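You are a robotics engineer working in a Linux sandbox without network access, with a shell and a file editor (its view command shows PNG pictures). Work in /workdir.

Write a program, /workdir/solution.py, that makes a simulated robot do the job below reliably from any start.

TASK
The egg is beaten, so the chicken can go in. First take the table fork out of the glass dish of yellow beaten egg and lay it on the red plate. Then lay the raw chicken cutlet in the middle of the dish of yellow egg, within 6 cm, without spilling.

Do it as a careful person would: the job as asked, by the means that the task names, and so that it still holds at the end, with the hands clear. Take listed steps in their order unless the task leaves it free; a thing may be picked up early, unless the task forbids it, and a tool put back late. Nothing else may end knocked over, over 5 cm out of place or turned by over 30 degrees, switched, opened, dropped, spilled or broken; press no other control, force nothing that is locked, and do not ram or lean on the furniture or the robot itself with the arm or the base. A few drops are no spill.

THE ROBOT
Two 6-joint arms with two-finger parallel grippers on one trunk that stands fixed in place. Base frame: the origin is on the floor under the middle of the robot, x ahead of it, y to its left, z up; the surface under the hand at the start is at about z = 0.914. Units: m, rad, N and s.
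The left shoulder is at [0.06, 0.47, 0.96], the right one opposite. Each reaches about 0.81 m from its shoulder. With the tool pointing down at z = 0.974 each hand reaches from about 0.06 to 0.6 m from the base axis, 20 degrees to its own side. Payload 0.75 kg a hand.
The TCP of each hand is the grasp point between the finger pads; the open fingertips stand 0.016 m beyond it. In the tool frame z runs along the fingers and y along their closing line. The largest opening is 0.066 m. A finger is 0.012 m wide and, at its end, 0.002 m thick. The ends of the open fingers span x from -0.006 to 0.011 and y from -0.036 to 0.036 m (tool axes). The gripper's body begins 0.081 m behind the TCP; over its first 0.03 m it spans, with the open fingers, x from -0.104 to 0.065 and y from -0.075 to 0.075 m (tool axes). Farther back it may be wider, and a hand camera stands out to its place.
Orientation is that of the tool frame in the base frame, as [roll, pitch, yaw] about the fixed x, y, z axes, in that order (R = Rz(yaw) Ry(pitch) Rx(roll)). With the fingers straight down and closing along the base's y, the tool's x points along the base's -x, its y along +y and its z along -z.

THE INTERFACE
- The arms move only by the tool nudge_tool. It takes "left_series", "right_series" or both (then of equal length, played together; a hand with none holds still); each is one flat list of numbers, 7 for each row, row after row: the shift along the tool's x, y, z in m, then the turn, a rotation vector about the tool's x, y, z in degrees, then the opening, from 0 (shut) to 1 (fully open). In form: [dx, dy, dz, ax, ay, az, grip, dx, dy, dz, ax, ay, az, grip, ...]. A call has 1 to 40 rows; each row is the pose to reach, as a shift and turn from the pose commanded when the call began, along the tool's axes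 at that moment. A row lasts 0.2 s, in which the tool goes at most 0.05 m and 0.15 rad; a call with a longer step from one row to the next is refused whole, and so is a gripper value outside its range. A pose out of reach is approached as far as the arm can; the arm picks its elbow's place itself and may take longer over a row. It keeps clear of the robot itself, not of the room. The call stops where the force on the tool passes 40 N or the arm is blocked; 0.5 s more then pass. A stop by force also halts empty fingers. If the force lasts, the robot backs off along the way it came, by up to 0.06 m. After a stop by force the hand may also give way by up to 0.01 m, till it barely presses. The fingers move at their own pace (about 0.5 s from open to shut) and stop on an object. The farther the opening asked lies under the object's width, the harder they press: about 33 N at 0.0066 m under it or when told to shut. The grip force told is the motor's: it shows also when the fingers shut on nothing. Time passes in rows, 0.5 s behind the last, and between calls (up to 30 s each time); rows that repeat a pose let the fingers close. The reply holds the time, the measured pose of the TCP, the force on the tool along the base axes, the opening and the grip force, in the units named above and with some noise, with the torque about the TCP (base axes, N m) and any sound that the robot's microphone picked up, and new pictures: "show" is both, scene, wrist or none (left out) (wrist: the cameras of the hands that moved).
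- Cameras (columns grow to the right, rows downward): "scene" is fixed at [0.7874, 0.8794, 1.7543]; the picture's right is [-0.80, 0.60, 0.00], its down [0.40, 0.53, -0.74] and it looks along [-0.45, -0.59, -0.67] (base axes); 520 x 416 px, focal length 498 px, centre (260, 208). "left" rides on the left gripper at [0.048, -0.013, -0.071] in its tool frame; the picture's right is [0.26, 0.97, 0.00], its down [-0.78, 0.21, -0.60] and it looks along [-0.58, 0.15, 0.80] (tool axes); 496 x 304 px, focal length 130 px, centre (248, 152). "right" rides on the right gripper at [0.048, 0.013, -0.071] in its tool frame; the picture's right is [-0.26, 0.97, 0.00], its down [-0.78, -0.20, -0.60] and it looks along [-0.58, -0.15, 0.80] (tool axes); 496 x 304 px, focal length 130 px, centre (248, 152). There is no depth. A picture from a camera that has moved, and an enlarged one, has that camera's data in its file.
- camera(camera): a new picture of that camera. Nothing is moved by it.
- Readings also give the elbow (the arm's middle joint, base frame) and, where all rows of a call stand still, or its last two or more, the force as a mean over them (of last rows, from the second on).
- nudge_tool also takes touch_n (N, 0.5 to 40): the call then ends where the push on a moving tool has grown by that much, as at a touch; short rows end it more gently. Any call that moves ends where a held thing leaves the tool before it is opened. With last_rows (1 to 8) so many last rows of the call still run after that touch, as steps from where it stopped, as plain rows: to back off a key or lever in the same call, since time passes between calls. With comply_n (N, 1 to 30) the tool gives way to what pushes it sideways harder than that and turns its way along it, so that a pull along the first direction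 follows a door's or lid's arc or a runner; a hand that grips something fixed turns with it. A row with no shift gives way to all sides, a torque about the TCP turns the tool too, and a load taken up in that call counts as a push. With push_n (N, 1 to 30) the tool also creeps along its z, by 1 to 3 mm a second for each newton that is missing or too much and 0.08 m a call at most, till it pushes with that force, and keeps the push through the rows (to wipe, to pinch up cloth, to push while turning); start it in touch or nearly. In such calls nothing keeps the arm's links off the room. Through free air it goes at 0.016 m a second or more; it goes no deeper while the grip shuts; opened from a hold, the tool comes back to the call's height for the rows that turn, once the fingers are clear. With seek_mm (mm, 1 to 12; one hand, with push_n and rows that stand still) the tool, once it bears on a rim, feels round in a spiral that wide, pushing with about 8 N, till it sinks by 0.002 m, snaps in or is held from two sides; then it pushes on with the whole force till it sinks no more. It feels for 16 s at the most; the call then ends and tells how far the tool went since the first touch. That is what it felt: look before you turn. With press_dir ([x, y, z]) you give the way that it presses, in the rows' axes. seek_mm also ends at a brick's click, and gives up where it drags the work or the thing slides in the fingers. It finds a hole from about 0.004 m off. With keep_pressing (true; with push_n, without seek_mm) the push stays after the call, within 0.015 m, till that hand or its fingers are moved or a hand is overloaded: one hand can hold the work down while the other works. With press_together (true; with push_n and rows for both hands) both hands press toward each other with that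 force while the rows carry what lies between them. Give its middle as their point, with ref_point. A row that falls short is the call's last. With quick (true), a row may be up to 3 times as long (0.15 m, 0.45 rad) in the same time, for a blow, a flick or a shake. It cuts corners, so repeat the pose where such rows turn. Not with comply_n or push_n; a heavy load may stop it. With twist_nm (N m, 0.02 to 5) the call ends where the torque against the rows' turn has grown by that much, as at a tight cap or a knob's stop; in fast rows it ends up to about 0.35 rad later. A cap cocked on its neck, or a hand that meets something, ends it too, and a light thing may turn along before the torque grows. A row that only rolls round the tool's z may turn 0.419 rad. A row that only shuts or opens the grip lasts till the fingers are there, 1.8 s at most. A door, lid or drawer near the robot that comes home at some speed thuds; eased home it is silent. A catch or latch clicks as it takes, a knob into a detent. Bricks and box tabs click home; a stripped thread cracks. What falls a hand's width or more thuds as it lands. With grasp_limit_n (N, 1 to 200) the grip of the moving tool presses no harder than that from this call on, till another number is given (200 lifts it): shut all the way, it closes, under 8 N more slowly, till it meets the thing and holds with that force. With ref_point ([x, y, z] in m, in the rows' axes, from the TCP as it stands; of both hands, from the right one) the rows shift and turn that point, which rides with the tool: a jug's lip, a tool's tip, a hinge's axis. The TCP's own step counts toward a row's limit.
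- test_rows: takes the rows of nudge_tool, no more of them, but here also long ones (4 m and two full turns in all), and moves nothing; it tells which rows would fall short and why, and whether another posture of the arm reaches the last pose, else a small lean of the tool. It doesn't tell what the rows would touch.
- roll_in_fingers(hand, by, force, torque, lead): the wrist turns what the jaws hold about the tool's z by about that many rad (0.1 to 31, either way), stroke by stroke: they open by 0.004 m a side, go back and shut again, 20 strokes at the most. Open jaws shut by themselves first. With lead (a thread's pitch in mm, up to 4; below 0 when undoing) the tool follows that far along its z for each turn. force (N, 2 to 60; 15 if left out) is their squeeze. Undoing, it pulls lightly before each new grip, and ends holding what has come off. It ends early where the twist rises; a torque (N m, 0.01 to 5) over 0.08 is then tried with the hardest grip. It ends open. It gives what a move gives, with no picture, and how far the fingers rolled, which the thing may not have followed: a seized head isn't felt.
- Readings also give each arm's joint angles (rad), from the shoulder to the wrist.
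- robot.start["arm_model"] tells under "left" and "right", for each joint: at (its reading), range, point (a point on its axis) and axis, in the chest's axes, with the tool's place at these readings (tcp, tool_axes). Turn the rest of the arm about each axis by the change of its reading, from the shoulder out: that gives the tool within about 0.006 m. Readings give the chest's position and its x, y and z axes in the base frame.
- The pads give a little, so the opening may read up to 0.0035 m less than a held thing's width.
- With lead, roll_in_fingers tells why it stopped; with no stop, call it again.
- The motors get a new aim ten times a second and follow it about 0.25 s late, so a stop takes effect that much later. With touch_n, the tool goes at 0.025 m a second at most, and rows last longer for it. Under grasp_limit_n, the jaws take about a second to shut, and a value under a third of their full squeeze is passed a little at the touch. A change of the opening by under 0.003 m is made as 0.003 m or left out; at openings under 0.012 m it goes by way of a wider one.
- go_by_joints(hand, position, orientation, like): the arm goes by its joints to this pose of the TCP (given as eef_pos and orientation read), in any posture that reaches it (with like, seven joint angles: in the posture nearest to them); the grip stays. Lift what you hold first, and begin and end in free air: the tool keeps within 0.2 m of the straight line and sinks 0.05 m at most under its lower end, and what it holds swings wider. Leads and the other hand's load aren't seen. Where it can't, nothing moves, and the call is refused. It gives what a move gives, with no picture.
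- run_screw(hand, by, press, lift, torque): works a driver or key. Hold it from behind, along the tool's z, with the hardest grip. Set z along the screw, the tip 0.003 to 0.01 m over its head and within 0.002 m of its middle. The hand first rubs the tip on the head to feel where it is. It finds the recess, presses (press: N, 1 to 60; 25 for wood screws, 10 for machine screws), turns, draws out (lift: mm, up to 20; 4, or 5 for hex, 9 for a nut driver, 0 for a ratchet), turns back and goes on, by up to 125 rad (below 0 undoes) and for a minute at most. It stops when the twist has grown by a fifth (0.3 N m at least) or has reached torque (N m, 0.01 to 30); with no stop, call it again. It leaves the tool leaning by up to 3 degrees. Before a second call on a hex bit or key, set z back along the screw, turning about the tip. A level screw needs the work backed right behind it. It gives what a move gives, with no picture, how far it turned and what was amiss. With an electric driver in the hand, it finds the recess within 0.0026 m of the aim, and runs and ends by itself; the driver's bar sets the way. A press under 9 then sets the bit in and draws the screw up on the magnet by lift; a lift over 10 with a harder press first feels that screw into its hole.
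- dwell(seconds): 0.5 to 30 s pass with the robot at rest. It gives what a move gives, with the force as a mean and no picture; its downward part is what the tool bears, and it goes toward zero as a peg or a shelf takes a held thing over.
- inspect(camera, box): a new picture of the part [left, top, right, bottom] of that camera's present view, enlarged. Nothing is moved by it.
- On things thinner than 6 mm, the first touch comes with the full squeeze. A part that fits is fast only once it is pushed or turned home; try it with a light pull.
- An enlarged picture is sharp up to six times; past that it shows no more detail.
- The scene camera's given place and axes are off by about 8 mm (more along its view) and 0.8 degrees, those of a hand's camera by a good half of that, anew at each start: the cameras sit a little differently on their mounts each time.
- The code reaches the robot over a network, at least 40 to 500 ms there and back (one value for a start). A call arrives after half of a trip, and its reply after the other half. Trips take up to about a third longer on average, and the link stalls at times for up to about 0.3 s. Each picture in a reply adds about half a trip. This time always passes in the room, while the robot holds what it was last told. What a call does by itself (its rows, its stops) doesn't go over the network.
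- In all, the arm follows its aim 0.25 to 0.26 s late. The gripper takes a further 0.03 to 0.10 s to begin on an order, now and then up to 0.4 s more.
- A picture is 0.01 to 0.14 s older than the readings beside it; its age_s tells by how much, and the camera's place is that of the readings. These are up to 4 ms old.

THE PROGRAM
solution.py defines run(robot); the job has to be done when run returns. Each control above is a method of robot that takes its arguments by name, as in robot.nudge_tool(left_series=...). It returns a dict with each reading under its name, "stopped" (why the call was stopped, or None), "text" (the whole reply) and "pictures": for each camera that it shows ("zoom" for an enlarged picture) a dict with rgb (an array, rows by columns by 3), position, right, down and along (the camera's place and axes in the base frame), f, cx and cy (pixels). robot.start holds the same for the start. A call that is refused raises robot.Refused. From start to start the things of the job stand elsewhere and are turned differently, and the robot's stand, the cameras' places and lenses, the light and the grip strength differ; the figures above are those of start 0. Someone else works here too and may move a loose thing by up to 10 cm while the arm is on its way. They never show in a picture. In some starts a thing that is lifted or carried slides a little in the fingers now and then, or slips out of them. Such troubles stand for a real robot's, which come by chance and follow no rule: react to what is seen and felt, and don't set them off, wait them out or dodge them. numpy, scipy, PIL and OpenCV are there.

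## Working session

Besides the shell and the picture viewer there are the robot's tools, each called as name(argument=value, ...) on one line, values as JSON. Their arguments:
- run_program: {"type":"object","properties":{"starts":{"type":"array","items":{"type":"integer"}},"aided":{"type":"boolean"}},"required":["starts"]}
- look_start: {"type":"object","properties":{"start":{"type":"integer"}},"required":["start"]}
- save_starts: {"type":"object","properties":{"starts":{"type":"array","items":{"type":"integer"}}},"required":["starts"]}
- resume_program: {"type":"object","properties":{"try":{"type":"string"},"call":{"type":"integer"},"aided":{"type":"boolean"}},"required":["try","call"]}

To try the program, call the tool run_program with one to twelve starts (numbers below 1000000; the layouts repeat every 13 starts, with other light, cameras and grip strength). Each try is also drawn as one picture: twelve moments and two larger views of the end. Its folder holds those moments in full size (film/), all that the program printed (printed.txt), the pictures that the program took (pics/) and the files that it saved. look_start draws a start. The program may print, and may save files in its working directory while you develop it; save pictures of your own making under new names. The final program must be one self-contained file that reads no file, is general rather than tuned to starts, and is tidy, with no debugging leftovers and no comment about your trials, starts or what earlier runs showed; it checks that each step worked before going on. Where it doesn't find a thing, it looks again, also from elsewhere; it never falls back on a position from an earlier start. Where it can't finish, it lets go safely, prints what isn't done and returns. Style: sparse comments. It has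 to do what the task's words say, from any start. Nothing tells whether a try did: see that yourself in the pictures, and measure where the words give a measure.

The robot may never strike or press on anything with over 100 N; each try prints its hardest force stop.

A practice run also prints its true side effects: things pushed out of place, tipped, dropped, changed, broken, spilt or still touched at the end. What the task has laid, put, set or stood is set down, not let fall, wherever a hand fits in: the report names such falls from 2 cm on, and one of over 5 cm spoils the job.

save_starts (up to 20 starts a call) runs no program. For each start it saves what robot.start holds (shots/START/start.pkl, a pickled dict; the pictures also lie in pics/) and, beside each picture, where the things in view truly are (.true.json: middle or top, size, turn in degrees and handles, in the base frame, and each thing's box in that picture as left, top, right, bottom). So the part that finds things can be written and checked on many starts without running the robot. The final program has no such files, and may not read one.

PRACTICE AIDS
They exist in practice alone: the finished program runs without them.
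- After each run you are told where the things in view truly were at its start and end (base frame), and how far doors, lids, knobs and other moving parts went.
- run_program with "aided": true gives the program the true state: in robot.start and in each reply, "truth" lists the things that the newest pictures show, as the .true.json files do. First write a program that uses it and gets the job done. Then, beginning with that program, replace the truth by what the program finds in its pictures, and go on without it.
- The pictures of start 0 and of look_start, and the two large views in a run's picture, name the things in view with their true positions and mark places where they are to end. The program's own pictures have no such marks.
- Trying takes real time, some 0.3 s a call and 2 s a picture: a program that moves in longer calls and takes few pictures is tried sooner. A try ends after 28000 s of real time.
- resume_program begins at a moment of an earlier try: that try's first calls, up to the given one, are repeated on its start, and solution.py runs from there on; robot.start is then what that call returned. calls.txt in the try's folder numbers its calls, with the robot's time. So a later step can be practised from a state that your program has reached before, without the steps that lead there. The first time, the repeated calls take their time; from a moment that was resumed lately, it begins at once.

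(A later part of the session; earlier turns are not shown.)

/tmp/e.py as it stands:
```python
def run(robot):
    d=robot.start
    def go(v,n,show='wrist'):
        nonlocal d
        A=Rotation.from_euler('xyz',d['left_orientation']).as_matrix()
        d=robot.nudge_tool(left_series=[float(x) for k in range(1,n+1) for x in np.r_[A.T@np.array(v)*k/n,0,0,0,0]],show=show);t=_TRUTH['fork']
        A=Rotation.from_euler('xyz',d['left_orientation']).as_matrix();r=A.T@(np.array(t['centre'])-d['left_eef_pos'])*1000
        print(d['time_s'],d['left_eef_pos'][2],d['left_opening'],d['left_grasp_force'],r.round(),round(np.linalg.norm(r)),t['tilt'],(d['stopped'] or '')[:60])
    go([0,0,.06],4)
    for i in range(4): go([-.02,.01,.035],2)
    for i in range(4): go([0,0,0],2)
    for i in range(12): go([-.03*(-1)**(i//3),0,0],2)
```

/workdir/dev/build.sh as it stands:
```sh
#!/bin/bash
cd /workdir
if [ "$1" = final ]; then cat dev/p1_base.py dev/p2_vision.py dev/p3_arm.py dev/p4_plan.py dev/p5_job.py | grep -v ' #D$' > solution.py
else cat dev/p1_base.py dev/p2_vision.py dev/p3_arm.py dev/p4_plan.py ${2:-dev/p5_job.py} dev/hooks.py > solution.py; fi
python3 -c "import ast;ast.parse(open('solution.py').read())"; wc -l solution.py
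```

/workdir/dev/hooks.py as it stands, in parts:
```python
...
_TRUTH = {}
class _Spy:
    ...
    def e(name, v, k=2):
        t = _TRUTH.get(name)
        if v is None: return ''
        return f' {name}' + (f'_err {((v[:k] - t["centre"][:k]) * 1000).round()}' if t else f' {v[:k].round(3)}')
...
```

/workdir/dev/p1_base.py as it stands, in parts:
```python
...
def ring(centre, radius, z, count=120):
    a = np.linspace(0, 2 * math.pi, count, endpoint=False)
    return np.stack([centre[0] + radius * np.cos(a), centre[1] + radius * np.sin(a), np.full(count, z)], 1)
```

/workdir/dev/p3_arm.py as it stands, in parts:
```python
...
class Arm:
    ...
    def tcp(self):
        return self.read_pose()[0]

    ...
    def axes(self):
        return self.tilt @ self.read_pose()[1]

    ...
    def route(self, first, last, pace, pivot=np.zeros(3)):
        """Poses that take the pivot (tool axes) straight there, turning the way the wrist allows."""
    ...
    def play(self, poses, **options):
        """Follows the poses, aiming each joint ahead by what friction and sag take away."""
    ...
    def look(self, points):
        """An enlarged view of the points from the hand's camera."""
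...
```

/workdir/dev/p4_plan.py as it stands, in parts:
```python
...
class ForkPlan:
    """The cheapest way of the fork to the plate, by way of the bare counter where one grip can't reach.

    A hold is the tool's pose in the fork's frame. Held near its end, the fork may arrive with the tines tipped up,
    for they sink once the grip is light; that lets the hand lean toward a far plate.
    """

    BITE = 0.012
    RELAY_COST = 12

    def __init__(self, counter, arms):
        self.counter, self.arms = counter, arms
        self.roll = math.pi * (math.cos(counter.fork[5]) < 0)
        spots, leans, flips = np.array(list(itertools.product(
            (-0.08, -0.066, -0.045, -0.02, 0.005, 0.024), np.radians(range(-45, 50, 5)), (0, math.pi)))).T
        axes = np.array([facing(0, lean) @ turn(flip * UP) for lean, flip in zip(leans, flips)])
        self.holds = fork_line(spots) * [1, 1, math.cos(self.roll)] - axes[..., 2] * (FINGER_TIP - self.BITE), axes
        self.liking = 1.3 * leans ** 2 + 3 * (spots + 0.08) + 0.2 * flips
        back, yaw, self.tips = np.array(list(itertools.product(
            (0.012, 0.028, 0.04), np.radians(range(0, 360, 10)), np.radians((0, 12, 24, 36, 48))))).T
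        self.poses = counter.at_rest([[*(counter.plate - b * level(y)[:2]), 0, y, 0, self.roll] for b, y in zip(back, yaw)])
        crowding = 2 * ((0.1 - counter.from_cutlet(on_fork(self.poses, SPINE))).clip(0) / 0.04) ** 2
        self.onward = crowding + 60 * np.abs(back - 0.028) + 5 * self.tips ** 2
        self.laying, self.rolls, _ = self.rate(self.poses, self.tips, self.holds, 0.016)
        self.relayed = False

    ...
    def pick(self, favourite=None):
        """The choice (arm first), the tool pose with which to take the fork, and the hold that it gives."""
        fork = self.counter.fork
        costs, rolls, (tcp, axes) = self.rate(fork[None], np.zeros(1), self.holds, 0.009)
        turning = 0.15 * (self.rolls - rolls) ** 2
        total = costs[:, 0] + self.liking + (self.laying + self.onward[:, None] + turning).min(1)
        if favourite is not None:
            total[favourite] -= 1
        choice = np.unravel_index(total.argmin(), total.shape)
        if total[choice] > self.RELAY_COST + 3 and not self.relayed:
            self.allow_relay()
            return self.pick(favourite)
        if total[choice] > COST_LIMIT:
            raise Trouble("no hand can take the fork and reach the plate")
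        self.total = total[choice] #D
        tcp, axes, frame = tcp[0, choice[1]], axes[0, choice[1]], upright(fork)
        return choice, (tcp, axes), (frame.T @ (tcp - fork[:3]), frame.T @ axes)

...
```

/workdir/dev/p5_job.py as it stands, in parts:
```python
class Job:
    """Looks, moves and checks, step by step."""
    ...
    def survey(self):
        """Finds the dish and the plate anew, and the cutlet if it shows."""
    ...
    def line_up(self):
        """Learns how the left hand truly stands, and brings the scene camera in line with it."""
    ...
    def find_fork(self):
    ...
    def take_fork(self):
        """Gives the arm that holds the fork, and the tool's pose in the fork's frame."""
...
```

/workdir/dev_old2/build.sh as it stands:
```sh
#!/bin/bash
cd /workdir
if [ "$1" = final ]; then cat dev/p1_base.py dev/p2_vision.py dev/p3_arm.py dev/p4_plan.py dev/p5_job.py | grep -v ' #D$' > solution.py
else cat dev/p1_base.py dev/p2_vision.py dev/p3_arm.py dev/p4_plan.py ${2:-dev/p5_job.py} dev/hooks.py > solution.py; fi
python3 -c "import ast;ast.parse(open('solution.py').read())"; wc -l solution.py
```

```bash
cd /workdir && sed -e 's/(-0.08, -0.066, -0.045, -0.02, 0.005, 0.024)/(0.003,)/' -e 's/BITE = 0.012/BITE = 0.019/' -e 's/if total\[choice\] > self.RELAY_COST + 3 and/total=costs[:, 0] + self.liking;choice = np.unravel_index(total.argmin(), total.shape)\n        if 0 and/' dev/p4_plan.py > /tmp/p4.py
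python3 - <<'E'
s=open('/workdir/dev/p5_job.py').read()
s=s[:s.index('def run(robot)')]+'''def run(robot):
    job=Job(robot);job.survey();job.line_up();job.find_fork();arm,hold=job.take_fork();p0,a0=arm.pose
    def show():
        arm.look(ring(arm.tcp,.1,arm.tcp[2]));d=job.readings;t=_TRUTH['fork'];r=arm.axes.T@(np.array(t['centre'])-arm.tcp)*1000
        print(d['time_s'],d['left_opening'],d['left_grasp_force'],r.round(),t['tilt'])
    show()
    for i in range(24):
        try: arm.play(arm.route(arm.pose,(p0+[-.03*(3-abs(i%6-3)),.02*(3-abs(i%6-3)),.01],a0),.03))
        except Trouble as e: show();print(e);break
        show()
'''
open('/tmp/e.py','w').write(open('/tmp/p4.py').read()+s)
E
dev/build.sh dev /tmp/e.py
```

```text
1437 solution.py
```

run_program(starts=[0,7,1], aided=true)

```text
start 0: the program ran to its end; ended at 73 s after 65 calls; force stops 0; side effects: fork is still touched; picture: runs/017_start0/film.png
truly, at the start (base frame, m): table fork middle [0.438, 0.202, 0.963], turned 165.0 degrees; red side plate middle [0.49, -0.17, 0.928], turned -107.0 degrees; chicken cutlet middle [0.357, -0.05, 0.921]; egg pie dish middle [0.367, 0.265, 0.94], turned -161.0 degrees; lid middle [0.354, 0.626, 1.109], turned -90.0 degrees; olive oil bottle middle [0.354, 0.626, 1.015], turned -90.0 degrees; nozzle cap middle [0.336, 0.552, 1.096], turned -80.0 degrees; nozzle cap middle [0.395, 0.56, 1.041], turned -80.0 degrees; oil squeeze bottle middle [0.336, 0.552, 1.0], turned -80.0 degrees; vinegar squeeze bottle middle [0.395, 0.56, 0.972], turned -80.0 degrees; cayenne jar lid middle [0.559, 0.516, 1.014], turned -38.0 degrees; cayenne pepper jar middle [0.559, 0.516, 0.966], turned -38.0 degrees
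truly, at the end (base frame, m): table fork middle [0.386, 0.234, 1.02], turned 165.0 degrees; red side plate middle [0.49, -0.17, 0.928], turned -107.0 degrees; chicken cutlet middle [0.357, -0.05, 0.921]; egg pie dish middle [0.367, 0.265, 0.94], turned -161.0 degrees; cayenne jar lid middle [0.559, 0.516, 1.014], turned -38.0 degrees; cayenne pepper jar middle [0.559, 0.516, 0.966], turned -38.0 degrees; nozzle cap middle [0.395, 0.56, 1.041], turned -80.0 degrees; oil squeeze bottle middle [0.336, 0.552, 1.0], turned -80.0 degrees; vinegar squeeze bottle middle [0.395, 0.56, 0.972], turned -80.0 degrees; nozzle cap middle [0.336, 0.552, 1.096], turned -80.0 degrees; utensil unit top drawer middle [0.443, 0.459, 0.73], slid to 0.0 (shut 0.0, open 0.46); olive oil bottle middle [0.354, 0.626, 1.015], turned -90.0 degrees; lid middle [0.354, 0.626, 1.109], turned -90.0 degrees; cornstarch pie dish middle [0.781, 0.006, 0.936], turned -90.0 degrees
truly, parts that move: utensil unit top drawer slides from 0 (shut) to 460 (open) mm: 0 at the start, 0 to 0 on the way, 0 at the end
35.0 0.009 32.8 [25.  0. 15.] 16
36.4 0.009 32.7 [24.  1. 15.] 16
38.1 0.009 33.1 [23.  3. 17.] 18
39.7 0.009 33.5 [23.  3. 17.] 18
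41.3 0.009 33.5 [23.  4. 17.] 18
42.8 0.009 32.8 [22.  3. 16.] 18
44.4 0.009 32.9 [22.  2. 16.] 18
46.1 0.009 32.8 [23.  1. 16.] 18
47.7 0.009 32.9 [23.  2. 17.] 18
49.3 0.009 33.0 [24.  4. 17.] 18
50.8 0.009 33.2 [23.  5. 17.] 18
52.4 0.009 33.0 [22.  3. 16.] 18
53.9 0.009 33.4 [23.  2. 16.] 18
55.5 0.009 33.2 [23.  1. 16.] 18
57.0 0.009 32.7 [23.  3. 17.] 18
58.5 0.009 33.2 [23.  3. 17.] 18
60.1 0.009 32.3 [24.  4. 17.] 18
61.7 0.009 32.8 [22.  3. 16.] 18
63.2 0.009 33.3 [23.  2. 15.] 18
64.8 0.009 32.3 [22.  1. 15.] 18
66.4 0.009 33.2 [23.  2. 17.] 18
67.9 0.009 33.0 [23.  3. 17.] 18
69.5 0.009 32.7 [24.  4. 17.] 18
71.0 0.009 33.1 [22.  3. 16.] 18
72.6 0.009 32.7 [22.  2. 16.] 18

start 7: the program ran to its end; ended at 74 s after 67 calls; force stops 0; side effects: fork is still touched; picture: runs/017_start7/film.png
truly, at the start (base frame, m): table fork middle [0.354, 0.284, 0.963], turned 49.0 degrees; red side plate middle [0.539, -0.006, 0.928], turned 97.0 degrees; chicken cutlet middle [0.357, 0.05, 0.921]; egg pie dish middle [0.442, 0.319, 0.94], turned 83.0 degrees; nozzle cap middle [0.395, 0.66, 1.041], turned -80.0 degrees; oil squeeze bottle middle [0.336, 0.652, 1.0], turned -80.0 degrees; vinegar squeeze bottle middle [0.395, 0.66, 0.972], turned -80.0 degrees; cayenne jar lid middle [0.559, 0.616, 1.014], turned -38.0 degrees; cayenne pepper jar middle [0.559, 0.616, 0.966], turned -38.0 degrees; lid middle [0.354, 0.726, 1.109], turned -90.0 degrees; olive oil bottle middle [0.354, 0.726, 1.015], turned -90.0 degrees
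truly, at the end (base frame, m): table fork middle [0.34, 0.319, 1.023], turned 50.0 degrees; red side plate middle [0.539, -0.006, 0.928], turned 97.0 degrees; chicken cutlet middle [0.357, 0.05, 0.921]; egg pie dish middle [0.438, 0.322, 0.94], turned 83.0 degrees; oil squeeze bottle middle [0.336, 0.652, 1.0], turned -80.0 degrees; nozzle cap middle [0.336, 0.652, 1.096], turned -80.0 degrees; nozzle cap middle [0.395, 0.66, 1.041], turned -80.0 degrees; vinegar squeeze bottle middle [0.395, 0.66, 0.972], turned -80.0 degrees; cayenne jar lid middle [0.559, 0.616, 1.014], turned -38.0 degrees; cayenne pepper jar middle [0.559, 0.616, 0.966], turned -38.0 degrees; olive oil bottle middle [0.354, 0.726, 1.015], turned -90.0 degrees; lid middle [0.354, 0.726, 1.109], turned -90.0 degrees
truly, parts that move: utensil unit top drawer slides from 0 (shut) to 460 (open) mm: 0 at the start, 0 to 0 on the way, 0 at the end
43.1 0.0067 33.2 [-7. -1. 10.] 38
44.1 0.0067 32.4 [-8. -2.  9.] 38
45.4 0.0067 32.9 [-7. -0. 10.] 38
46.7 0.0069 33.0 [-6. -1.  9.] 37
48.0 0.0065 33.1 [-7. -0.  8.] 33
49.2 0.0065 32.5 [-8. -2.  8.] 32
50.5 0.0065 33.2 [-8. -2.  8.] 32
51.8 0.0065 32.8 [-8. -2.  9.] 32
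53.0 0.0065 33.2 [-8. -0.  8.] 32
54.3 0.0065 32.3 [-7. -0.  7.] 32
55.5 0.0065 32.8 [-7. -1.  7.] 32
56.8 0.0065 32.7 [-8. -1.  7.] 32
58.1 0.0065 32.9 [-8. -2.  8.] 32
59.3 0.0065 32.7 [-9. -2.  8.] 32
60.6 0.0065 32.8 [-8. -1.  8.] 32
61.9 0.0065 32.7 [-7. -1.  8.] 32
63.2 0.0065 32.8 [-7. -0.  7.] 32
64.4 0.0065 33.2 [-8. -2.  7.] 31
65.7 0.0063 33.0 [-8. -2.  8.] 31
66.9 0.0063 33.6 [-9. -2.  8.] 32
68.2 0.0063 32.7 [-8. -1.  7.] 32
69.5 0.0063 33.6 [-7. -0.  7.] 32
70.7 0.0063 32.9 [-7. -0.  7.] 32
72.1 0.0063 32.5 [-8. -2.  7.] 31
73.3 0.0063 32.5 [-9. -2.  7.] 31

start 1: the program ran to its end; ended at 74 s after 65 calls; force stops 0; side effects: fork is still touched; picture: runs/017_start1/film.png
truly, at the start (base frame, m): table fork middle [0.412, 0.394, 0.963], turned -92.0 degrees; red side plate middle [0.499, 0.004, 0.928], turned -2.0 degrees; chicken cutlet middle [0.357, 0.0, 0.921]; egg pie dish middle [0.366, 0.312, 0.94], turned -58.0 degrees; nozzle cap middle [0.336, 0.602, 1.096], turned -80.0 degrees; nozzle cap middle [0.395, 0.61, 1.041], turned -80.0 degrees; oil squeeze bottle middle [0.336, 0.602, 1.0], turned -80.0 degrees; vinegar squeeze bottle middle [0.395, 0.61, 0.972], turned -80.0 degrees; cayenne jar lid middle [0.559, 0.566, 1.014], turned -38.0 degrees; lid middle [0.354, 0.676, 1.109], turned -90.0 degrees; cayenne pepper jar middle [0.559, 0.566, 0.966], turned -38.0 degrees; olive oil bottle middle [0.354, 0.676, 1.015], turned -90.0 degrees
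truly, at the end (base frame, m): table fork middle [0.383, 0.385, 1.017], turned -92.0 degrees; red side plate middle [0.499, 0.004, 0.928], turned -2.0 degrees; chicken cutlet middle [0.357, 0.0, 0.921]; egg pie dish middle [0.366, 0.312, 0.94], turned -59.0 degrees; nozzle cap middle [0.395, 0.61, 1.041], turned -80.0 degrees; oil squeeze bottle middle [0.337, 0.602, 1.0], turned -78.0 degrees; nozzle cap middle [0.337, 0.602, 1.096], turned -78.0 degrees; vinegar squeeze bottle middle [0.395, 0.61, 0.972], turned -80.0 degrees; cayenne jar lid middle [0.559, 0.566, 1.014], turned -38.0 degrees; cayenne pepper jar middle [0.559, 0.566, 0.966], turned -38.0 degrees; olive oil bottle middle [0.354, 0.676, 1.015], turned -90.0 degrees; lid middle [0.354, 0.676, 1.109], turned -90.0 degrees; breadcrumb pie dish middle [0.75, 0.623, 0.933], turned -90.0 degrees
32.0 0.0096 29.1 [22. -2. 24.] 24
33.8 0.0096 29.4 [22. -1. 24.] 24
35.5 0.0096 29.5 [21. -0. 24.] 24
37.2 0.0096 29.0 [22. -1. 24.] 24
38.9 0.0096 29.2 [19.  0. 24.] 24
40.8 0.0096 29.4 [21. -2. 25.] 24
42.5 0.0096 28.6 [22. -2. 24.] 24
44.2 0.0096 29.4 [23. -2. 24.] 24
46.1 0.0096 29.1 [21. -1. 25.] 24
47.8 0.0096 28.6 [21. -0. 25.] 24
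49.4 0.0096 29.2 [21.  0. 24.] 24
51.2 0.0096 28.5 [21. -2. 24.] 24
52.9 0.0096 29.5 [22. -1. 24.] 24
54.6 0.0096 28.7 [22. -2. 25.] 24
56.3 0.0096 28.8 [21. -0. 24.] 24
58.0 0.0096 29.5 [21. -1. 24.] 24
59.9 0.0096 28.8 [20.  1. 25.] 24
61.6 0.0096 28.8 [22. -2. 25.] 24
63.2 0.0096 28.9 [23. -2. 25.] 24
65.0 0.0096 28.9 [23. -2. 24.] 24
66.6 0.0096 29.4 [22.  0. 24.] 24
68.4 0.0096 29.3 [22. -1. 24.] 24
70.1 0.0096 29.0 [21. -0. 24.] 25
71.8 0.0096 29.2 [21. -1. 25.] 24
73.7 0.0096 29.6 [22. -1. 24.] 24
```

```bash
cd /workdir/dev && wc -l p*.py hooks.py && cat build.sh && cat p1_base.py && cat p3_arm.py
```

```text
   84 p1_base.py
  353 p2_vision.py
  219 p3_arm.py
  216 p4_plan.py
  312 p5_job.py
   45 hooks.py
 1229 total
#!/bin/bash
cd /workdir
if [ "$1" = final ]; then cat dev/p1_base.py dev/p2_vision.py dev/p3_arm.py dev/p4_plan.py dev/p5_job.py | grep -v ' #D$' > solution.py
else cat dev/p1_base.py dev/p2_vision.py dev/p3_arm.py dev/p4_plan.py ${2:-dev/p5_job.py} dev/hooks.py > solution.py; fi
python3 -c "import ast;ast.parse(open('solution.py').read())"; wc -l solution.py
"""Lays the fork from the egg dish on the red plate, then lays the cutlet in the middle of the egg."""
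import contextlib
import itertools
import math
from functools import cached_property, lru_cache

import cv2
import numpy as np
from scipy.optimize import least_squares
from scipy.spatial.transform import Rotation

TOP = 0.914
UP = np.array([0.0, 0.0, 1.0])
WORK_AREA = np.array([[0.2, -0.42], [0.72, 0.58]])
FRONT_EDGE = 0.325
BACK_ROW, BACK_ROW_TOP = 0.655, 0.975
BOTTLE_GAP, BOTTLE_TOP = 0.22, 1.125

# Round things: the circle that is seen (radius, height, the slant of view at which the side below it shows)
# and the upper surface by radius.
EGG = (0.1055, 0.9275, 0.45)
PLATE = (0.09, 0.942, 1.3)
DISH_SHAPE = ([0, 0.105, 0.116, 0.138, 0.1385], [0.919, 0.919, 0.965, 0.965, TOP])
PLATE_SHAPE = ([0, 0.052, 0.062, 0.09, 0.0905], [0.9205, 0.9205, 0.933, 0.943, TOP])
DISH_TOP = 0.966

# The fork, x from the handle to the tines and z out of its back: x, half width, z.
FORK = np.array([[-0.101, 0.004, -0.005], [-0.097, 0.008, -0.005], [0.010, 0.0032, -0.003],
                 [0.035, 0.0035, 0.002], [0.053, 0.0108, 0.007], [0.066, 0.0122, 0.007],
                 [0.080, 0.0118, 0.003], [0.100, 0.0108, -0.005]])

FINGER_TIP = 0.016
FULL_OPENING = 0.066
FORK_OPENING = 0.036
FORK_MATCH = 0.18
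CUTLET_FORCE = 6
PARK_HEIGHT = 1.17
HOVER = 0.045
COST_LIMIT = 40
ROUNDS = 14


class Trouble(Exception):
    """A step did not work out; the job looks again and retries."""


def turn(vector):
    return Rotation.from_rotvec(vector).as_matrix()


def angle_between(a, b):
    return Rotation.from_matrix(a @ b.T).magnitude()


def wrap(angle):
    return (angle + math.pi) % (2 * math.pi) - math.pi


def bearing(vector):
    return math.atan2(vector[1], vector[0])


def level(angle):
    return np.array([math.cos(angle), math.sin(angle), 0.0])


def at(point, z):
    return np.array([point[0], point[1], z])


def apart(a, b):
    return math.hypot(a[0] - b[0], a[1] - b[1])


def facing(yaw, lean=0.0):
    """Tool axes with the fingers down and leaning toward yaw; the hand camera looks that way too."""
    return turn(yaw * UP) @ turn([0, math.pi - lean, 0])


def ring(centre, radius, z, count=120):
    a = np.linspace(0, 2 * math.pi, count, endpoint=False)
    return np.stack([centre[0] + radius * np.cos(a), centre[1] + radius * np.sin(a), np.full(count, z)], 1)


def split_turn(axes):
    """Tool axes as a yaw and a lean from pointing straight down."""
    off = axes @ facing(0).T
    _, _, z, w = Rotation.from_matrix(off).as_quat()
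    yaw = 2 * math.atan2(z, w)
    return yaw, Rotation.from_matrix(turn(-yaw * UP) @ off).as_rotvec()


def between(start, end):
    """Poses from start to end, close enough together for one row each."""
    rotation = Rotation.from_matrix(end[1] @ start[1].T).as_rotvec()
    count = math.ceil(max(np.linalg.norm(end[0] - start[0]) / 0.049, np.linalg.norm(rotation) / 0.148, 0.1))
    return [(start[0] + (end[0] - start[0]) * k / count, turn(rotation * k / count) @ start[1])
            for k in range(1, count + 1)]


def zoom_box(view, points):
    """A box of the view that holds the points, in the picture's proportions."""
    size = np.array(view.rgb.shape[1::-1], float)
    uv = np.clip(view.project(points), 0, size)
    low, high = uv.min(0), uv.max(0)
    extent = size * np.clip(((high - low) / size).max() + 0.04, 0.18, 1)
    corner = np.clip((low + high - extent) / 2, 0, size - extent)
    return [int(v) for v in np.r_[corner, corner + extent]]


class Arm:
    """One arm. Poses are the readings, corrected by what its camera has shown of their error."""

    REACH = 0.572
    FRICTION = np.array([0.0025, 0.018, 0.009, 0.004, 0.005, 0.004])

    def __init__(self, robot, readings, side):
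        self.robot, self.readings, self.side = robot, readings, side
        model = readings["arm_model"][side]
        points = np.array(model["point"])
        self.shoulder = points[1] + readings["chest position"]
        self.upper = np.linalg.norm(points[3] - points[1])
        self.fore = np.linalg.norm(points[5] - points[3])
        self.hand = np.linalg.norm(model["tcp"] - points[5])
        self.grip = 1.0
        self.tilt, self.levelled = np.eye(3), False
        self.aim = self.read_pose()
        self.sag = np.array([0, -0.005, -0.002, 0, -0.002, 0])
        self.first_view = View(readings["pictures"][side])
        self.camera_place = self.axes.T @ (self.first_view.place - self.tcp)
        self.camera_axes = self.axes.T @ self.first_view.axes
        self.mount, self.mount_match = fit_mount(self.first_view, self.tcp, self.axes, self.opening)
        self.mount_match = min(self.mount_match, 0.6)

    def read_pose(self):
        angles = self.readings[self.side + "_orientation"]
        return np.array(self.readings[self.side + "_eef_pos"]), Rotation.from_euler("xyz", angles).as_matrix()

    @property
    def tcp(self):
        return self.read_pose()[0]

    @property
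    def axes(self):
        return self.tilt @ self.read_pose()[1]

    @property
    def pose(self):
        return self.tcp, self.axes

    @property
    def opening(self):
        return self.readings[self.side + "_opening"]

    def links(self, tcp, axes):
        """The wrist's place from the shoulder, the forearm's direction and the elbow's axis."""
        wrist = tcp - self.hand * axes[..., 2] - self.shoulder
        reach = np.linalg.norm(wrist, axis=-1, keepdims=True)
        out = wrist * [1, 1, 0] / np.linalg.norm(wrist[..., :2], axis=-1, keepdims=True)
        drop = np.arccos(np.minimum((reach ** 2 + self.fore ** 2 - self.upper ** 2) / (2 * reach * self.fore), 0.995))
        slope = np.arcsin(wrist[..., 2:] / reach) - drop
        return wrist, out * np.cos(slope) + UP * np.sin(slope), np.cross(UP, out)

    def posture(self, tcp, axes):
        """Distance of the wrist from the shoulder, forearm roll, wrist bend and wrist roll."""
        wrist, forearm, side = self.links(tcp, axes)
        x, y, z = ((forearm * axes[..., k]).sum(-1) for k in range(3))
        across, below = ((way * axes[..., 2]).sum(-1) for way in (side, np.cross(side, forearm)))
        return np.linalg.norm(wrist, axis=-1), np.arctan2(across, below), np.arccos(z.clip(-1, 1)), np.arctan2(y, -x)

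    def jacobian(self, tcp, axes):
        wrist, forearm, side = self.links(tcp, axes)
        bend = np.cross(forearm, axes[:, 2])
        spins = np.array([UP, side, side, forearm, bend / np.linalg.norm(bend), axes[:, 2]])
        places = self.shoulder + np.array([0 * wrist, 0 * wrist, wrist - self.fore * forearm, wrist, wrist, wrist])
        return np.hstack([np.cross(spins, tcp - places), spins]).T

    def joint_steps(self, start, end):
        change = np.r_[end[0] - start[0], Rotation.from_matrix(end[1] @ start[1].T).as_rotvec()]
        return np.linalg.solve(self.jacobian(*start), change)

    def strain(self, tcp, axes):
        """Zero for an easy pose, about one at a limit of the arm and steeply more past it."""
        reach, forearm, bend, roll = self.posture(tcp, axes)
        shares = np.array([(reach - 0.5) / (self.REACH - 0.5), (0.3 - reach) / 0.08, (abs(forearm) - 0.8) / 0.9,
                           (0.8 - bend) / 0.45, (bend - 1.85) / 0.22, (abs(roll) - 2.4) / 0.45]).clip(0)
        return (shares ** 2 + 100 * (shares - 1).clip(0)).sum(0)

    def route(self, first, last, pace, pivot=np.zeros(3)):
        """Poses that take the pivot (tool axes) straight there, turning the way the wrist allows."""
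        (yaw0, lean0), (yaw1, lean1) = split_turn(first[1]), split_turn(last[1])
        start, end = first[0] + first[1] @ pivot, last[0] + last[1] @ pivot
        short, routes = wrap(yaw1 - yaw0), []
        for swing in (short, short - math.copysign(2 * math.pi, short)):
            rotation = abs(swing) + np.linalg.norm(lean1 - lean0)
            waist = abs(wrap(bearing(end - self.shoulder) - bearing(start - self.shoulder)))
            travel = np.linalg.norm(end - start) + rotation * np.linalg.norm(pivot)
            count = math.ceil(max(travel / pace, rotation / min(pace * 4, 0.135), waist / 0.07, 0.1) * 1.25 + 0.4)
            ramp = np.minimum(np.minimum(np.arange(count), np.arange(count)[::-1]) + 1, max(count / 5, 1))
            share = np.r_[0, np.cumsum(ramp) / ramp.sum()][:, None]
            axes = turn((yaw0 + share * swing) * UP) @ turn(lean0 + share * (lean1 - lean0)) @ facing(0)
            tcps = start + share * (end - start) - axes @ pivot
            routes.append([(self.within_reach(*pose), pose[1]) for pose in zip(tcps[1:], axes[1:])])
            if np.abs(np.diff(self.posture(tcps, axes)[3])).max() < 3:
                return routes[-1]
        return routes[0]

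    def within_reach(self, tcp, axes):
        wrist = tcp - self.hand * axes[:, 2] - self.shoulder
        spare = math.sqrt((self.REACH + 0.012) ** 2 - wrist[2] ** 2) - math.hypot(*wrist[:2])
        return tcp + level(bearing(wrist)) * min(spare, 0)

    def send(self, aims, **options):
        tcp, axes = self.aim
        rows = [np.r_[axes.T @ (p - tcp), Rotation.from_matrix(axes.T @ a).as_rotvec(degrees=True), self.grip]
                for p, a in aims]
        series = {self.side + "_series": [float(v) for v in np.ravel(rows)]}
        reply = self.robot.nudge_tool(show="none", **series, **options)
        self.readings.update(reply)
        fell_short = any("out of reach" in key for key in reply)
        self.aim = self.read_pose() if reply["stopped"] or fell_short else aims[-1]
        if reply["stopped"]:
            raise Trouble(f"the {self.side} arm was stopped: {reply['stopped']}")

    def play(self, poses, **options):
        """Follows the poses, aiming each joint ahead by what friction and sag take away."""
        last = self.read_pose()
        lead = self.joint_steps(last, self.aim)
        aims, run = [self.aim], np.zeros(6)
        for tcp, axes in poses:
            pose = tcp, self.tilt.T @ axes
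            step = self.joint_steps(last, pose)
            run = np.where(run * step > 0, run + step, step)
            lead = np.where(np.abs(run) > 0.002, self.sag + np.sign(run) * self.FRICTION, lead)
            ahead = self.jacobian(*pose) @ lead
            aims += between(aims[-1], (pose[0] + ahead[:3], turn(ahead[3:]) @ pose[1]))
            last = pose
        for first in range(1, len(aims), 40):
            self.send(aims[first:first + 40], **options)
        found = self.joint_steps(self.read_pose(), self.aim)
        if np.abs(step).max() < 0.05:
            self.sag += 0.7 * (np.abs(run) > 0.002) * np.clip(found - lead, -0.01, 0.01)
            self.sag = np.clip(self.sag, -self.FRICTION - 0.006, self.FRICTION + 0.006)
        if _VERBOSE: print('   err',((self.tcp-poses[-1][0])*1000).round(1),'run',run.round(3),'found',found.round(3)) #D

    def move(self, tcp, axes=None, pace=0.04, within=0.008, tries=3):
        """Goes straight there, then makes up for what the soft joints have left over."""
        axes = self.axes if axes is None else axes
        tcp = self.within_reach(np.asarray(tcp, float), axes)
        for _ in range(tries):
            if np.linalg.norm(self.tcp - tcp) < within and angle_between(self.axes, axes) < 0.03 + 3 * within:
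                break
            self.play(self.route(self.pose, (tcp, axes), pace))

    def descend(self, tcp, axes):
        """Lines up over the pose while sinking, so that the joints keep their direction, then goes down on it."""
        for height in (0.028, 0.025, 0.022, 0.02):
            above = self.within_reach(tcp + height * UP, axes)
            self.play(self.route(self.pose, (above, axes), 0.012))
            if apart(self.tcp, above) < 0.0025 and angle_between(self.axes, axes) < 0.04:
                break
        self.play(self.route(self.pose, (self.within_reach(tcp, axes), axes), 0.007))

    def set_grip(self, width, force=None, rows=1):
        self.grip = width / FULL_OPENING
        self.send([self.aim] * rows, **({"grasp_limit_n": force} if force else {}))

    def mounted(self, view):
        """Puts the view's camera where it truly is, and gives the tool's pose for it."""
        axes = view.axes @ self.camera_axes.T
        tcp = view.place - axes @ self.camera_place
        axes = self.tilt @ axes
        view.place, view.axes = tcp + axes @ (self.camera_place + self.mount), axes @ self.camera_axes
        return tcp, axes

    def look(self, points):
        """An enlarged view of the points from the hand's camera."""
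        whole = self.first_view
        whole.place, whole.axes = self.tcp + self.axes @ self.camera_place, self.axes @ self.camera_axes
        tips = self.tcp + np.array([[x, y, 0.01] for x in (-0.02, 0.02) for y in (-0.05, 0.05)]) @ self.axes.T
        box = zoom_box(whole, np.vstack([points, tips]))
        view = View(self.robot.inspect(camera=self.side, box=box)["pictures"]["zoom"])
        tcp, axes = self.mounted(view)
        if self.mount_match < 0.8 and self.opening > 0.06:
            view.place = view.place - axes @ self.mount
            mount, match = fit_mount(view, tcp, axes, self.opening)
            if match > self.mount_match:
                self.mount, self.mount_match = mount, match
            view.place = view.place + axes @ self.mount
        view.hidden = hand_mask(view, tcp, axes, self.opening)
        view.pivot, view.arm = tcp, self
        return view

    def level_on(self, view, colour, centre, disc):
        """Finds the disc in the view and learns from it how the hand is truly tilted. Gives its centre or None."""
        slack = 0.02 if self.levelled else 0.06
        fit = fit_disc(view, colour, centre, disc, [slack, slack, 0.001])
        if fit is None:
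            return None
        self.tilt, self.levelled = fit[1] @ self.tilt, True
        return fit[0]
```

```bash
cd /workdir/dev && cat p4_plan.py && cat hooks.py && cat sum.py
```

```text
def hand_points(opening):
    """Fingertips and the rest of the hand in the tool frame."""
    def corners(xs, ys, z):
        return [[x, side * y, z] for x in xs for y in ys for side in (-1, 1)]

    rest = corners((-0.012, 0.018), [opening / 2 + 0.016], -0.025) + corners((-0.04, 0.04), [0.04], -0.2)
    for z in (-0.081, -0.12):
        rest += corners((-0.04, 0.01, 0.065), (0.025, 0.075), z) + corners([-0.104], [0.035], z)
    return np.array(corners((-0.005, 0.006), (0.004, opening / 2 + 0.002), FINGER_TIP)), np.array(rest)


def placed(tcp, axes, points):
    return tcp[..., None, :] + points @ np.swapaxes(axes, -1, -2)


class Counter:
    """Where the things were last seen, and what that leaves free."""

    def __init__(self):
        self.dish = self.plate = self.cutlet = self.fork = None
        self.fork_laid = False
        self.left_end = WORK_AREA[1, 1]

    def ground(self, points, margin=0.0):
        return ground(points, self.dish, self.plate, margin)

    def at_rest(self, poses):
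        return at_rest(poses, self.dish, self.plate)

    def headroom(self, points, margin):
        """Height of the points over everything, with the bottles to the left and the dishes at the back."""
        left = (points[..., 1] - self.left_end) * 10 + TOP
        back = (points[..., 0] - BACK_ROW) * 10 + TOP
        floor = np.maximum(np.minimum(left, BOTTLE_TOP), np.minimum(back, BACK_ROW_TOP))
        if self.fork_laid:
            along, across, _ = np.moveaxis((points - self.fork[:3]) @ turn(self.fork[3] * UP), -1, 0)
            over_fork = (np.abs(along) < 0.105 + margin) & (np.abs(across) < 0.012 + margin)
            floor = np.maximum(floor, over_fork * (self.fork[2] + 0.01))
        elif self.cutlet is not None:
            over_cutlet = np.linalg.norm(points[..., :2] - self.cutlet, axis=-1) < 0.04 + margin
            floor = np.maximum(floor, over_cutlet * (TOP + 0.02))
        return (points[..., 2] - np.maximum(floor, self.ground(points, margin))).min(-1)

    def hand_room(self, tcp, axes, opening):
        """Room under the fingertips, and under the rest of the hand."""
        tips, rest = hand_points(opening)
        return self.headroom(placed(tcp, axes, tips), 0.007), self.headroom(placed(tcp, axes, rest), 0.015) - 0.012

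    def from_cutlet(self, points):
        """How near the points come to the cutlet's middle."""
        if self.cutlet is None:
            return np.ones(points.shape[:-2])
        return np.linalg.norm(points[..., :2] - self.cutlet, axis=-1).min(-1)

    def is_bare(self, points):
        """Whether all the points lie over bare counter, well inside its front edge."""
        bare = (self.ground(points, 0.025) <= TOP) & (points[..., 0] > FRONT_EDGE) & (points[..., 0] < BACK_ROW - 0.03)
        return bare.all(-1) & (self.from_cutlet(points) > 0.07)


def grasp_costs(counter, tcp, axes, opening, most_raised):
    """What each tool pose costs for lack of room, and how far it has to be raised for the fingertips to stay free."""
    tips, rest = counter.hand_room(tcp, axes, opening)
    raised = (-tips).clip(0)
    return 2 * (raised / most_raised) ** 2 + 5000 * ((raised - most_raised).clip(0) + (-rest - raised).clip(0)), raised


class ForkPlan:
    """The cheapest way of the fork to the plate, by way of the bare counter where one grip can't reach.

    A hold is the tool's pose in the fork's frame. Held near its end, the fork may arrive with the tines tipped up,
    for they sink once the grip is light; that lets the hand lean toward a far plate.
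    """

    BITE = 0.012
    RELAY_COST = 12

    def __init__(self, counter, arms):
        self.counter, self.arms = counter, arms
        self.roll = math.pi * (math.cos(counter.fork[5]) < 0)
        spots, leans, flips = np.array(list(itertools.product(
            (-0.08, -0.066, -0.045, -0.02, 0.005, 0.024), np.radians(range(-45, 50, 5)), (0, math.pi)))).T
        axes = np.array([facing(0, lean) @ turn(flip * UP) for lean, flip in zip(leans, flips)])
        self.holds = fork_line(spots) * [1, 1, math.cos(self.roll)] - axes[..., 2] * (FINGER_TIP - self.BITE), axes
        self.liking = 1.3 * leans ** 2 + 3 * (spots + 0.08) + 0.2 * flips
        back, yaw, self.tips = np.array(list(itertools.product(
            (0.012, 0.028, 0.04), np.radians(range(0, 360, 10)), np.radians((0, 12, 24, 36, 48))))).T
        self.poses = counter.at_rest([[*(counter.plate - b * level(y)[:2]), 0, y, 0, self.roll] for b, y in zip(back, yaw)])
        crowding = 2 * ((0.1 - counter.from_cutlet(on_fork(self.poses, SPINE))).clip(0) / 0.04) ** 2
        self.onward = crowding + 60 * np.abs(back - 0.028) + 5 * self.tips ** 2
        self.laying, self.rolls, _ = self.rate(self.poses, self.tips, self.holds, 0.016)
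        self.relayed = False

    def allow_relay(self):
        """Adds places on the bare counter, from where a second grip takes the fork on."""
        aside = np.array([[x, y, 0, yaw, 0, self.roll] for x in np.arange(0.35, 0.56, 0.025)
                          for y in np.arange(-0.15, 0.17, 0.015) for yaw in np.radians(range(0, 360, 15))])
        aside = aside[self.counter.is_bare(on_fork(aside, SPINE))]
        self.relayed = True
        if len(aside):
            aside = self.counter.at_rest(aside[::len(aside) // 600 + 1])
            tips = np.zeros(len(aside))
            costs, rolls, _ = self.rate(aside, tips, self.holds, 0.009)
            rest = self.liking + (self.laying + self.onward[:, None]).min(1, keepdims=True)
            self.onward = np.r_[self.onward, self.RELAY_COST + (costs + rest).min((0, 2))]
            self.poses, self.tips = np.vstack([self.poses, aside]), np.r_[self.tips, tips]
            self.laying, self.rolls = np.hstack([self.laying, costs]), np.hstack([self.rolls, rolls])

    def rate(self, poses, tips, holds, most_raised):
        """Costs and wrist rolls by arm, fork pose and hold, and the tool poses, raised to keep the fingertips free."""
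        frames = upright(poses)
        tcp = placed(poses[:, :3], frames, holds[0])
        axes = (frames @ turn(np.outer(tips, [0, -1, 0])))[:, None] @ holds[1]
        costs, raised = grasp_costs(self.counter, tcp, axes, FORK_OPENING, most_raised)
        costs = costs + 1000 * np.outer(tips, holds[0][:, 0] > -0.06)
        rolls = np.array([arm.posture(tcp, axes)[3] for arm in self.arms])
        return costs + [arm.strain(tcp, axes) for arm in self.arms], rolls, (tcp + raised[..., None] * UP, axes)

    def pick(self, favourite=None):
        """The choice (arm first), the tool pose with which to take the fork, and the hold that it gives."""
        fork = self.counter.fork
        costs, rolls, (tcp, axes) = self.rate(fork[None], np.zeros(1), self.holds, 0.009)
        turning = 0.15 * (self.rolls - rolls) ** 2
        total = costs[:, 0] + self.liking + (self.laying + self.onward[:, None] + turning).min(1)
        if favourite is not None:
            total[favourite] -= 1
        choice = np.unravel_index(total.argmin(), total.shape)
        if total[choice] > self.RELAY_COST + 3 and not self.relayed:
            self.allow_relay()
            return self.pick(favourite)
        if total[choice] > COST_LIMIT:
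            raise Trouble("no hand can take the fork and reach the plate")
        self.total = total[choice] #D
        tcp, axes, frame = tcp[0, choice[1]], axes[0, choice[1]], upright(fork)
        return choice, (tcp, axes), (frame.T @ (tcp - fork[:3]), frame.T @ axes)

    def lay(self, arm, hold):
        """The tool pose for laying the fork down."""
        costs, rolls, (tcp, axes) = self.rate(self.poses, self.tips, [part[None] for part in hold], 0.016)
        turning = 0.15 * (rolls - arm.posture(*arm.pose)[3]) ** 2
        total = (costs + turning)[self.arms.index(arm), :, 0] + self.onward
        best = total.argmin()
        if total[best] > self.RELAY_COST + 6 and not self.relayed:
            self.allow_relay()
            return self.lay(arm, hold)
        self.total, self.best = total[best], best #D
        return tcp[best, 0] + 0.005 * UP, axes[best, 0]


def cutlet_grasp(counter, arm, outline):
    """Cost and tool pose of the best pinch through the cutlet's middle, with both fingertips equally low."""
    middle, options = middle_of(outline), []
    for yaw in np.radians(np.arange(0, 360, 5)):
        ahead, across = level(yaw), level(yaw + math.pi / 2)
        along, aside = (outline - middle) @ ahead[:2], (outline - middle) @ across[:2]
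        for shift in (-0.005, 0, 0.005):
            chord = aside[np.abs(along - shift) < 0.005]
            spot = at(middle, 0) + ahead * shift + across * (chord.max() + chord.min()) / 2
            spot[2] = counter.ground(spot) + 0.001
            cost = (max(np.ptp(chord) - 0.063, 0) / 0.01) ** 2 + 40 * abs(shift)
            for lean in np.radians(np.arange(0, 50, 5)):
                axes = facing(yaw, lean)
                tcp = spot - axes[:, 2] * FINGER_TIP + 0.005 * math.sin(lean) * UP
                options.append((cost + 2 * lean ** 2, tcp, axes))
    liking, tcp, axes = (np.array(part) for part in zip(*options))
    costs, raised = grasp_costs(counter, tcp, axes, FULL_OPENING, 0.008)
    total = costs + arm.strain(tcp, axes) + liking + 0.15 * np.linalg.norm(axes - arm.axes, axis=(1, 2))
    best = total.argmin()
    return total[best], (tcp[best] + raised[best] * UP, axes[best])


def cutlet_place(counter, arms, arm):
    """Where the fingertips set the cutlet down, and the tool pose: in the egg, or else where the other arm reaches."""
    yaw, lean = split_turn(arm.axes)[0], math.acos(min(-arm.axes[2, 2], 1))
    spots = [at(counter.dish, DISH_SHAPE[1][0] + 0.004)]
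    spots += [spot for spot in np.array(list(itertools.product(np.arange(0.36, 0.5, 0.02), np.arange(-0.1, 0.14, 0.02),
                                                               [TOP + 0.002])))
              if counter.headroom(ring(spot, 0.06, TOP), 0.02) >= 0]
    options = []
    for spot, swing, tip in itertools.product(spots, (-0.9, -0.45, 0, 0.45, 0.9), np.linspace(0, 0.7, 5)):
        axes = facing(bearing(spot - arm.shoulder) + swing, tip)
        cost = 4 * (tip - min(lean, 0.35)) ** 2 + 0.15 * wrap(split_turn(axes)[0] - yaw) ** 2
        if spot is not spots[0]:
            cost += 10 + 30 * max(apart(spot, each.shoulder) for each in arms)
        options.append((cost, spot, spot - axes[:, 2] * FINGER_TIP + 0.012 * tip * UP, axes))
    liking, spots, tcp, axes = (np.array(part) for part in zip(*options))
    costs, raised = grasp_costs(counter, tcp, axes, FULL_OPENING, 0.01)
    best = (costs + arm.strain(tcp, axes) + liking).argmin()
    return spots[best], (tcp[best] + raised[best] * UP, axes[best])


def find_way(counter, arm, goal, pace, load=None):
    """The easiest of a few ways to the goal that keep the hand and its load (tool axes) off everything."""
    start = arm.pose
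    pivot = np.zeros(3) if load is None else load.mean(0)
    first, last = (tcp + axes @ pivot for tcp, axes in (start, goal))
    ways = [[goal]]
    for spot, rise in itertools.product((first, (first + last) / 2, last, at(counter.dish - [0.02, 0.09], 0)),
                                        (0, 0.05, 0.12)):
        spot = at(spot, max(first[2], last[2]) + rise)
        stops = [(at(first, spot[2]), start[1]), (spot, start[1]), (spot, goal[1]), (at(last, spot[2]), goal[1])]
        ways.append([(point - axes @ pivot, axes) for point, axes in stops] + [goal])
    best = math.inf, None
    for stops in ways:
        poses = [pose for leg in zip([start] + stops, stops) for pose in arm.route(*leg, pace, pivot)]
        tcp, axes = (np.array(part) for part in zip(*poses))
        tips, rest = counter.hand_room(tcp, axes, arm.opening)
        room = np.minimum(tips - 0.008, rest)
        if load is not None:
            room = np.minimum(room, counter.headroom(placed(tcp, axes, load), 0.015) - 0.008)
        cost = 0.05 * (1 + 0.3 * arm.strain(tcp, axes)).sum() + 1000 * (-room).clip(0).max()
        best = min(best, (cost, poses), key=lambda option: option[0])
    counter.way = best[0], len(best[1]) #D
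    return best[1]




# ---- development hooks ----
import pickle as _pk
np.set_printoptions(precision=4, suppress=True, linewidth=200)
_LOG = []
_TRUTH = {}
class _Spy:
    def __init__(s, r):
        s.r = r; s.start = r.start; s.Refused = r.Refused; s.n = 0; s.note(r.start)
    def note(s, d):
        t = d.get('truth')
        if t:
            for o in (t if isinstance(t, list) else t['things']): _TRUTH[o['name'].split()[-1] if 'corn' not in o['name'] and 'crumb' not in o['name'] else 'x'] = o
    def __getattr__(s, name):
        def f(**k):
            d = getattr(s.r, name)(**k); s.n += 1; s.note(d)
            _LOG.append((s.n, name, k, {a: b for a, b in d.items() if a != 'text'}))
            if name == 'nudge_tool' and (_VERBOSE==2 or d['stopped']):
                h = 'left' if 'left_series' in k else 'right'
                print(file=open('dbg.txt','a'), *(f'  [{s.n}]', h[0], len(k[h + '_series']) // 7, d[h + '_eef_pos'], d[h + '_force'], d[h + '_opening'], d[h + '_grasp_force'], d['stopped'] or '', [l for l in d['text'].split('\n') if 'sound' in l or 'heard' in l] or ''))
            return d
        return f
_VERBOSE = False
_run = run
def run(robot):
    try: _run(_Spy(robot))
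    finally: _pk.dump(_LOG, open('log.pkl', 'wb'))

def dbg(job, text, arm=None):
    c = job.counter; n = job.robot.n; out = f'[{n} {job.readings["time_s"]:.0f}s] {text}'
    def e(name, v, k=2):
        t = _TRUTH.get(name)
        if v is None: return ''
        return f' {name}' + (f'_err {((v[:k] - t["centre"][:k]) * 1000).round()}' if t else f' {v[:k].round(3)}')
    w = text.split()[0]
    if w in ('survey',): out += e('dish', c.dish) + e('plate', c.plate) + e('cutlet', c.cutlet)
    if w in ('sight', 'glance'): name = text.split()[1]; out += e(name, getattr(c, name))
    if w == 'sight': out += f' {arm.side} tilt {Rotation.from_matrix(arm.tilt).as_rotvec(degrees=True).round(1)[:2]} mm {arm.mount_match:.2f}' if arm else ' scene'
    if 'cutlet' in w and w != 'cutlet': out += e('cutlet', c.cutlet)
    t = _TRUTH.get('fork')
    if t and ('fork' in w or w in ('shut', 'at')): out += f' | fork {t["centre"]} {math.radians(t["yaw"]):.3f} {t["tilt"]}'
    if w == 'at': out += f' F {job.readings[arm.side + "_force"]}'
    open('dbg.txt','a').write(out+'\n')
    _LOG.append((n, 'dbg', dict(text=text, dish=c.dish, plate=c.plate, fork=None if c.fork is None else c.fork.copy(), cutlet=c.cutlet, shift=job.scene_shift.copy(), arms=[(a.tilt, a.mount) for a in job.arms]), {}))
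import sys,glob,re
for run in sorted(glob.glob(f'/workdir/runs/{int(sys.argv[1]):03d}_start*'),key=lambda r:int(r.split('start')[1])):
    if len(sys.argv)>2 and run.split('start')[1] not in sys.argv[2:]: continue
    print('==',run.split('/')[-1])
    for l in open(run+'/dbg.txt'):
        if re.search(r'\] (sight (dish|plate) True.*scene|survey|cutlet plan|lifted|find_cutlet)',l): continue
        print(l.rstrip()[:175])
```

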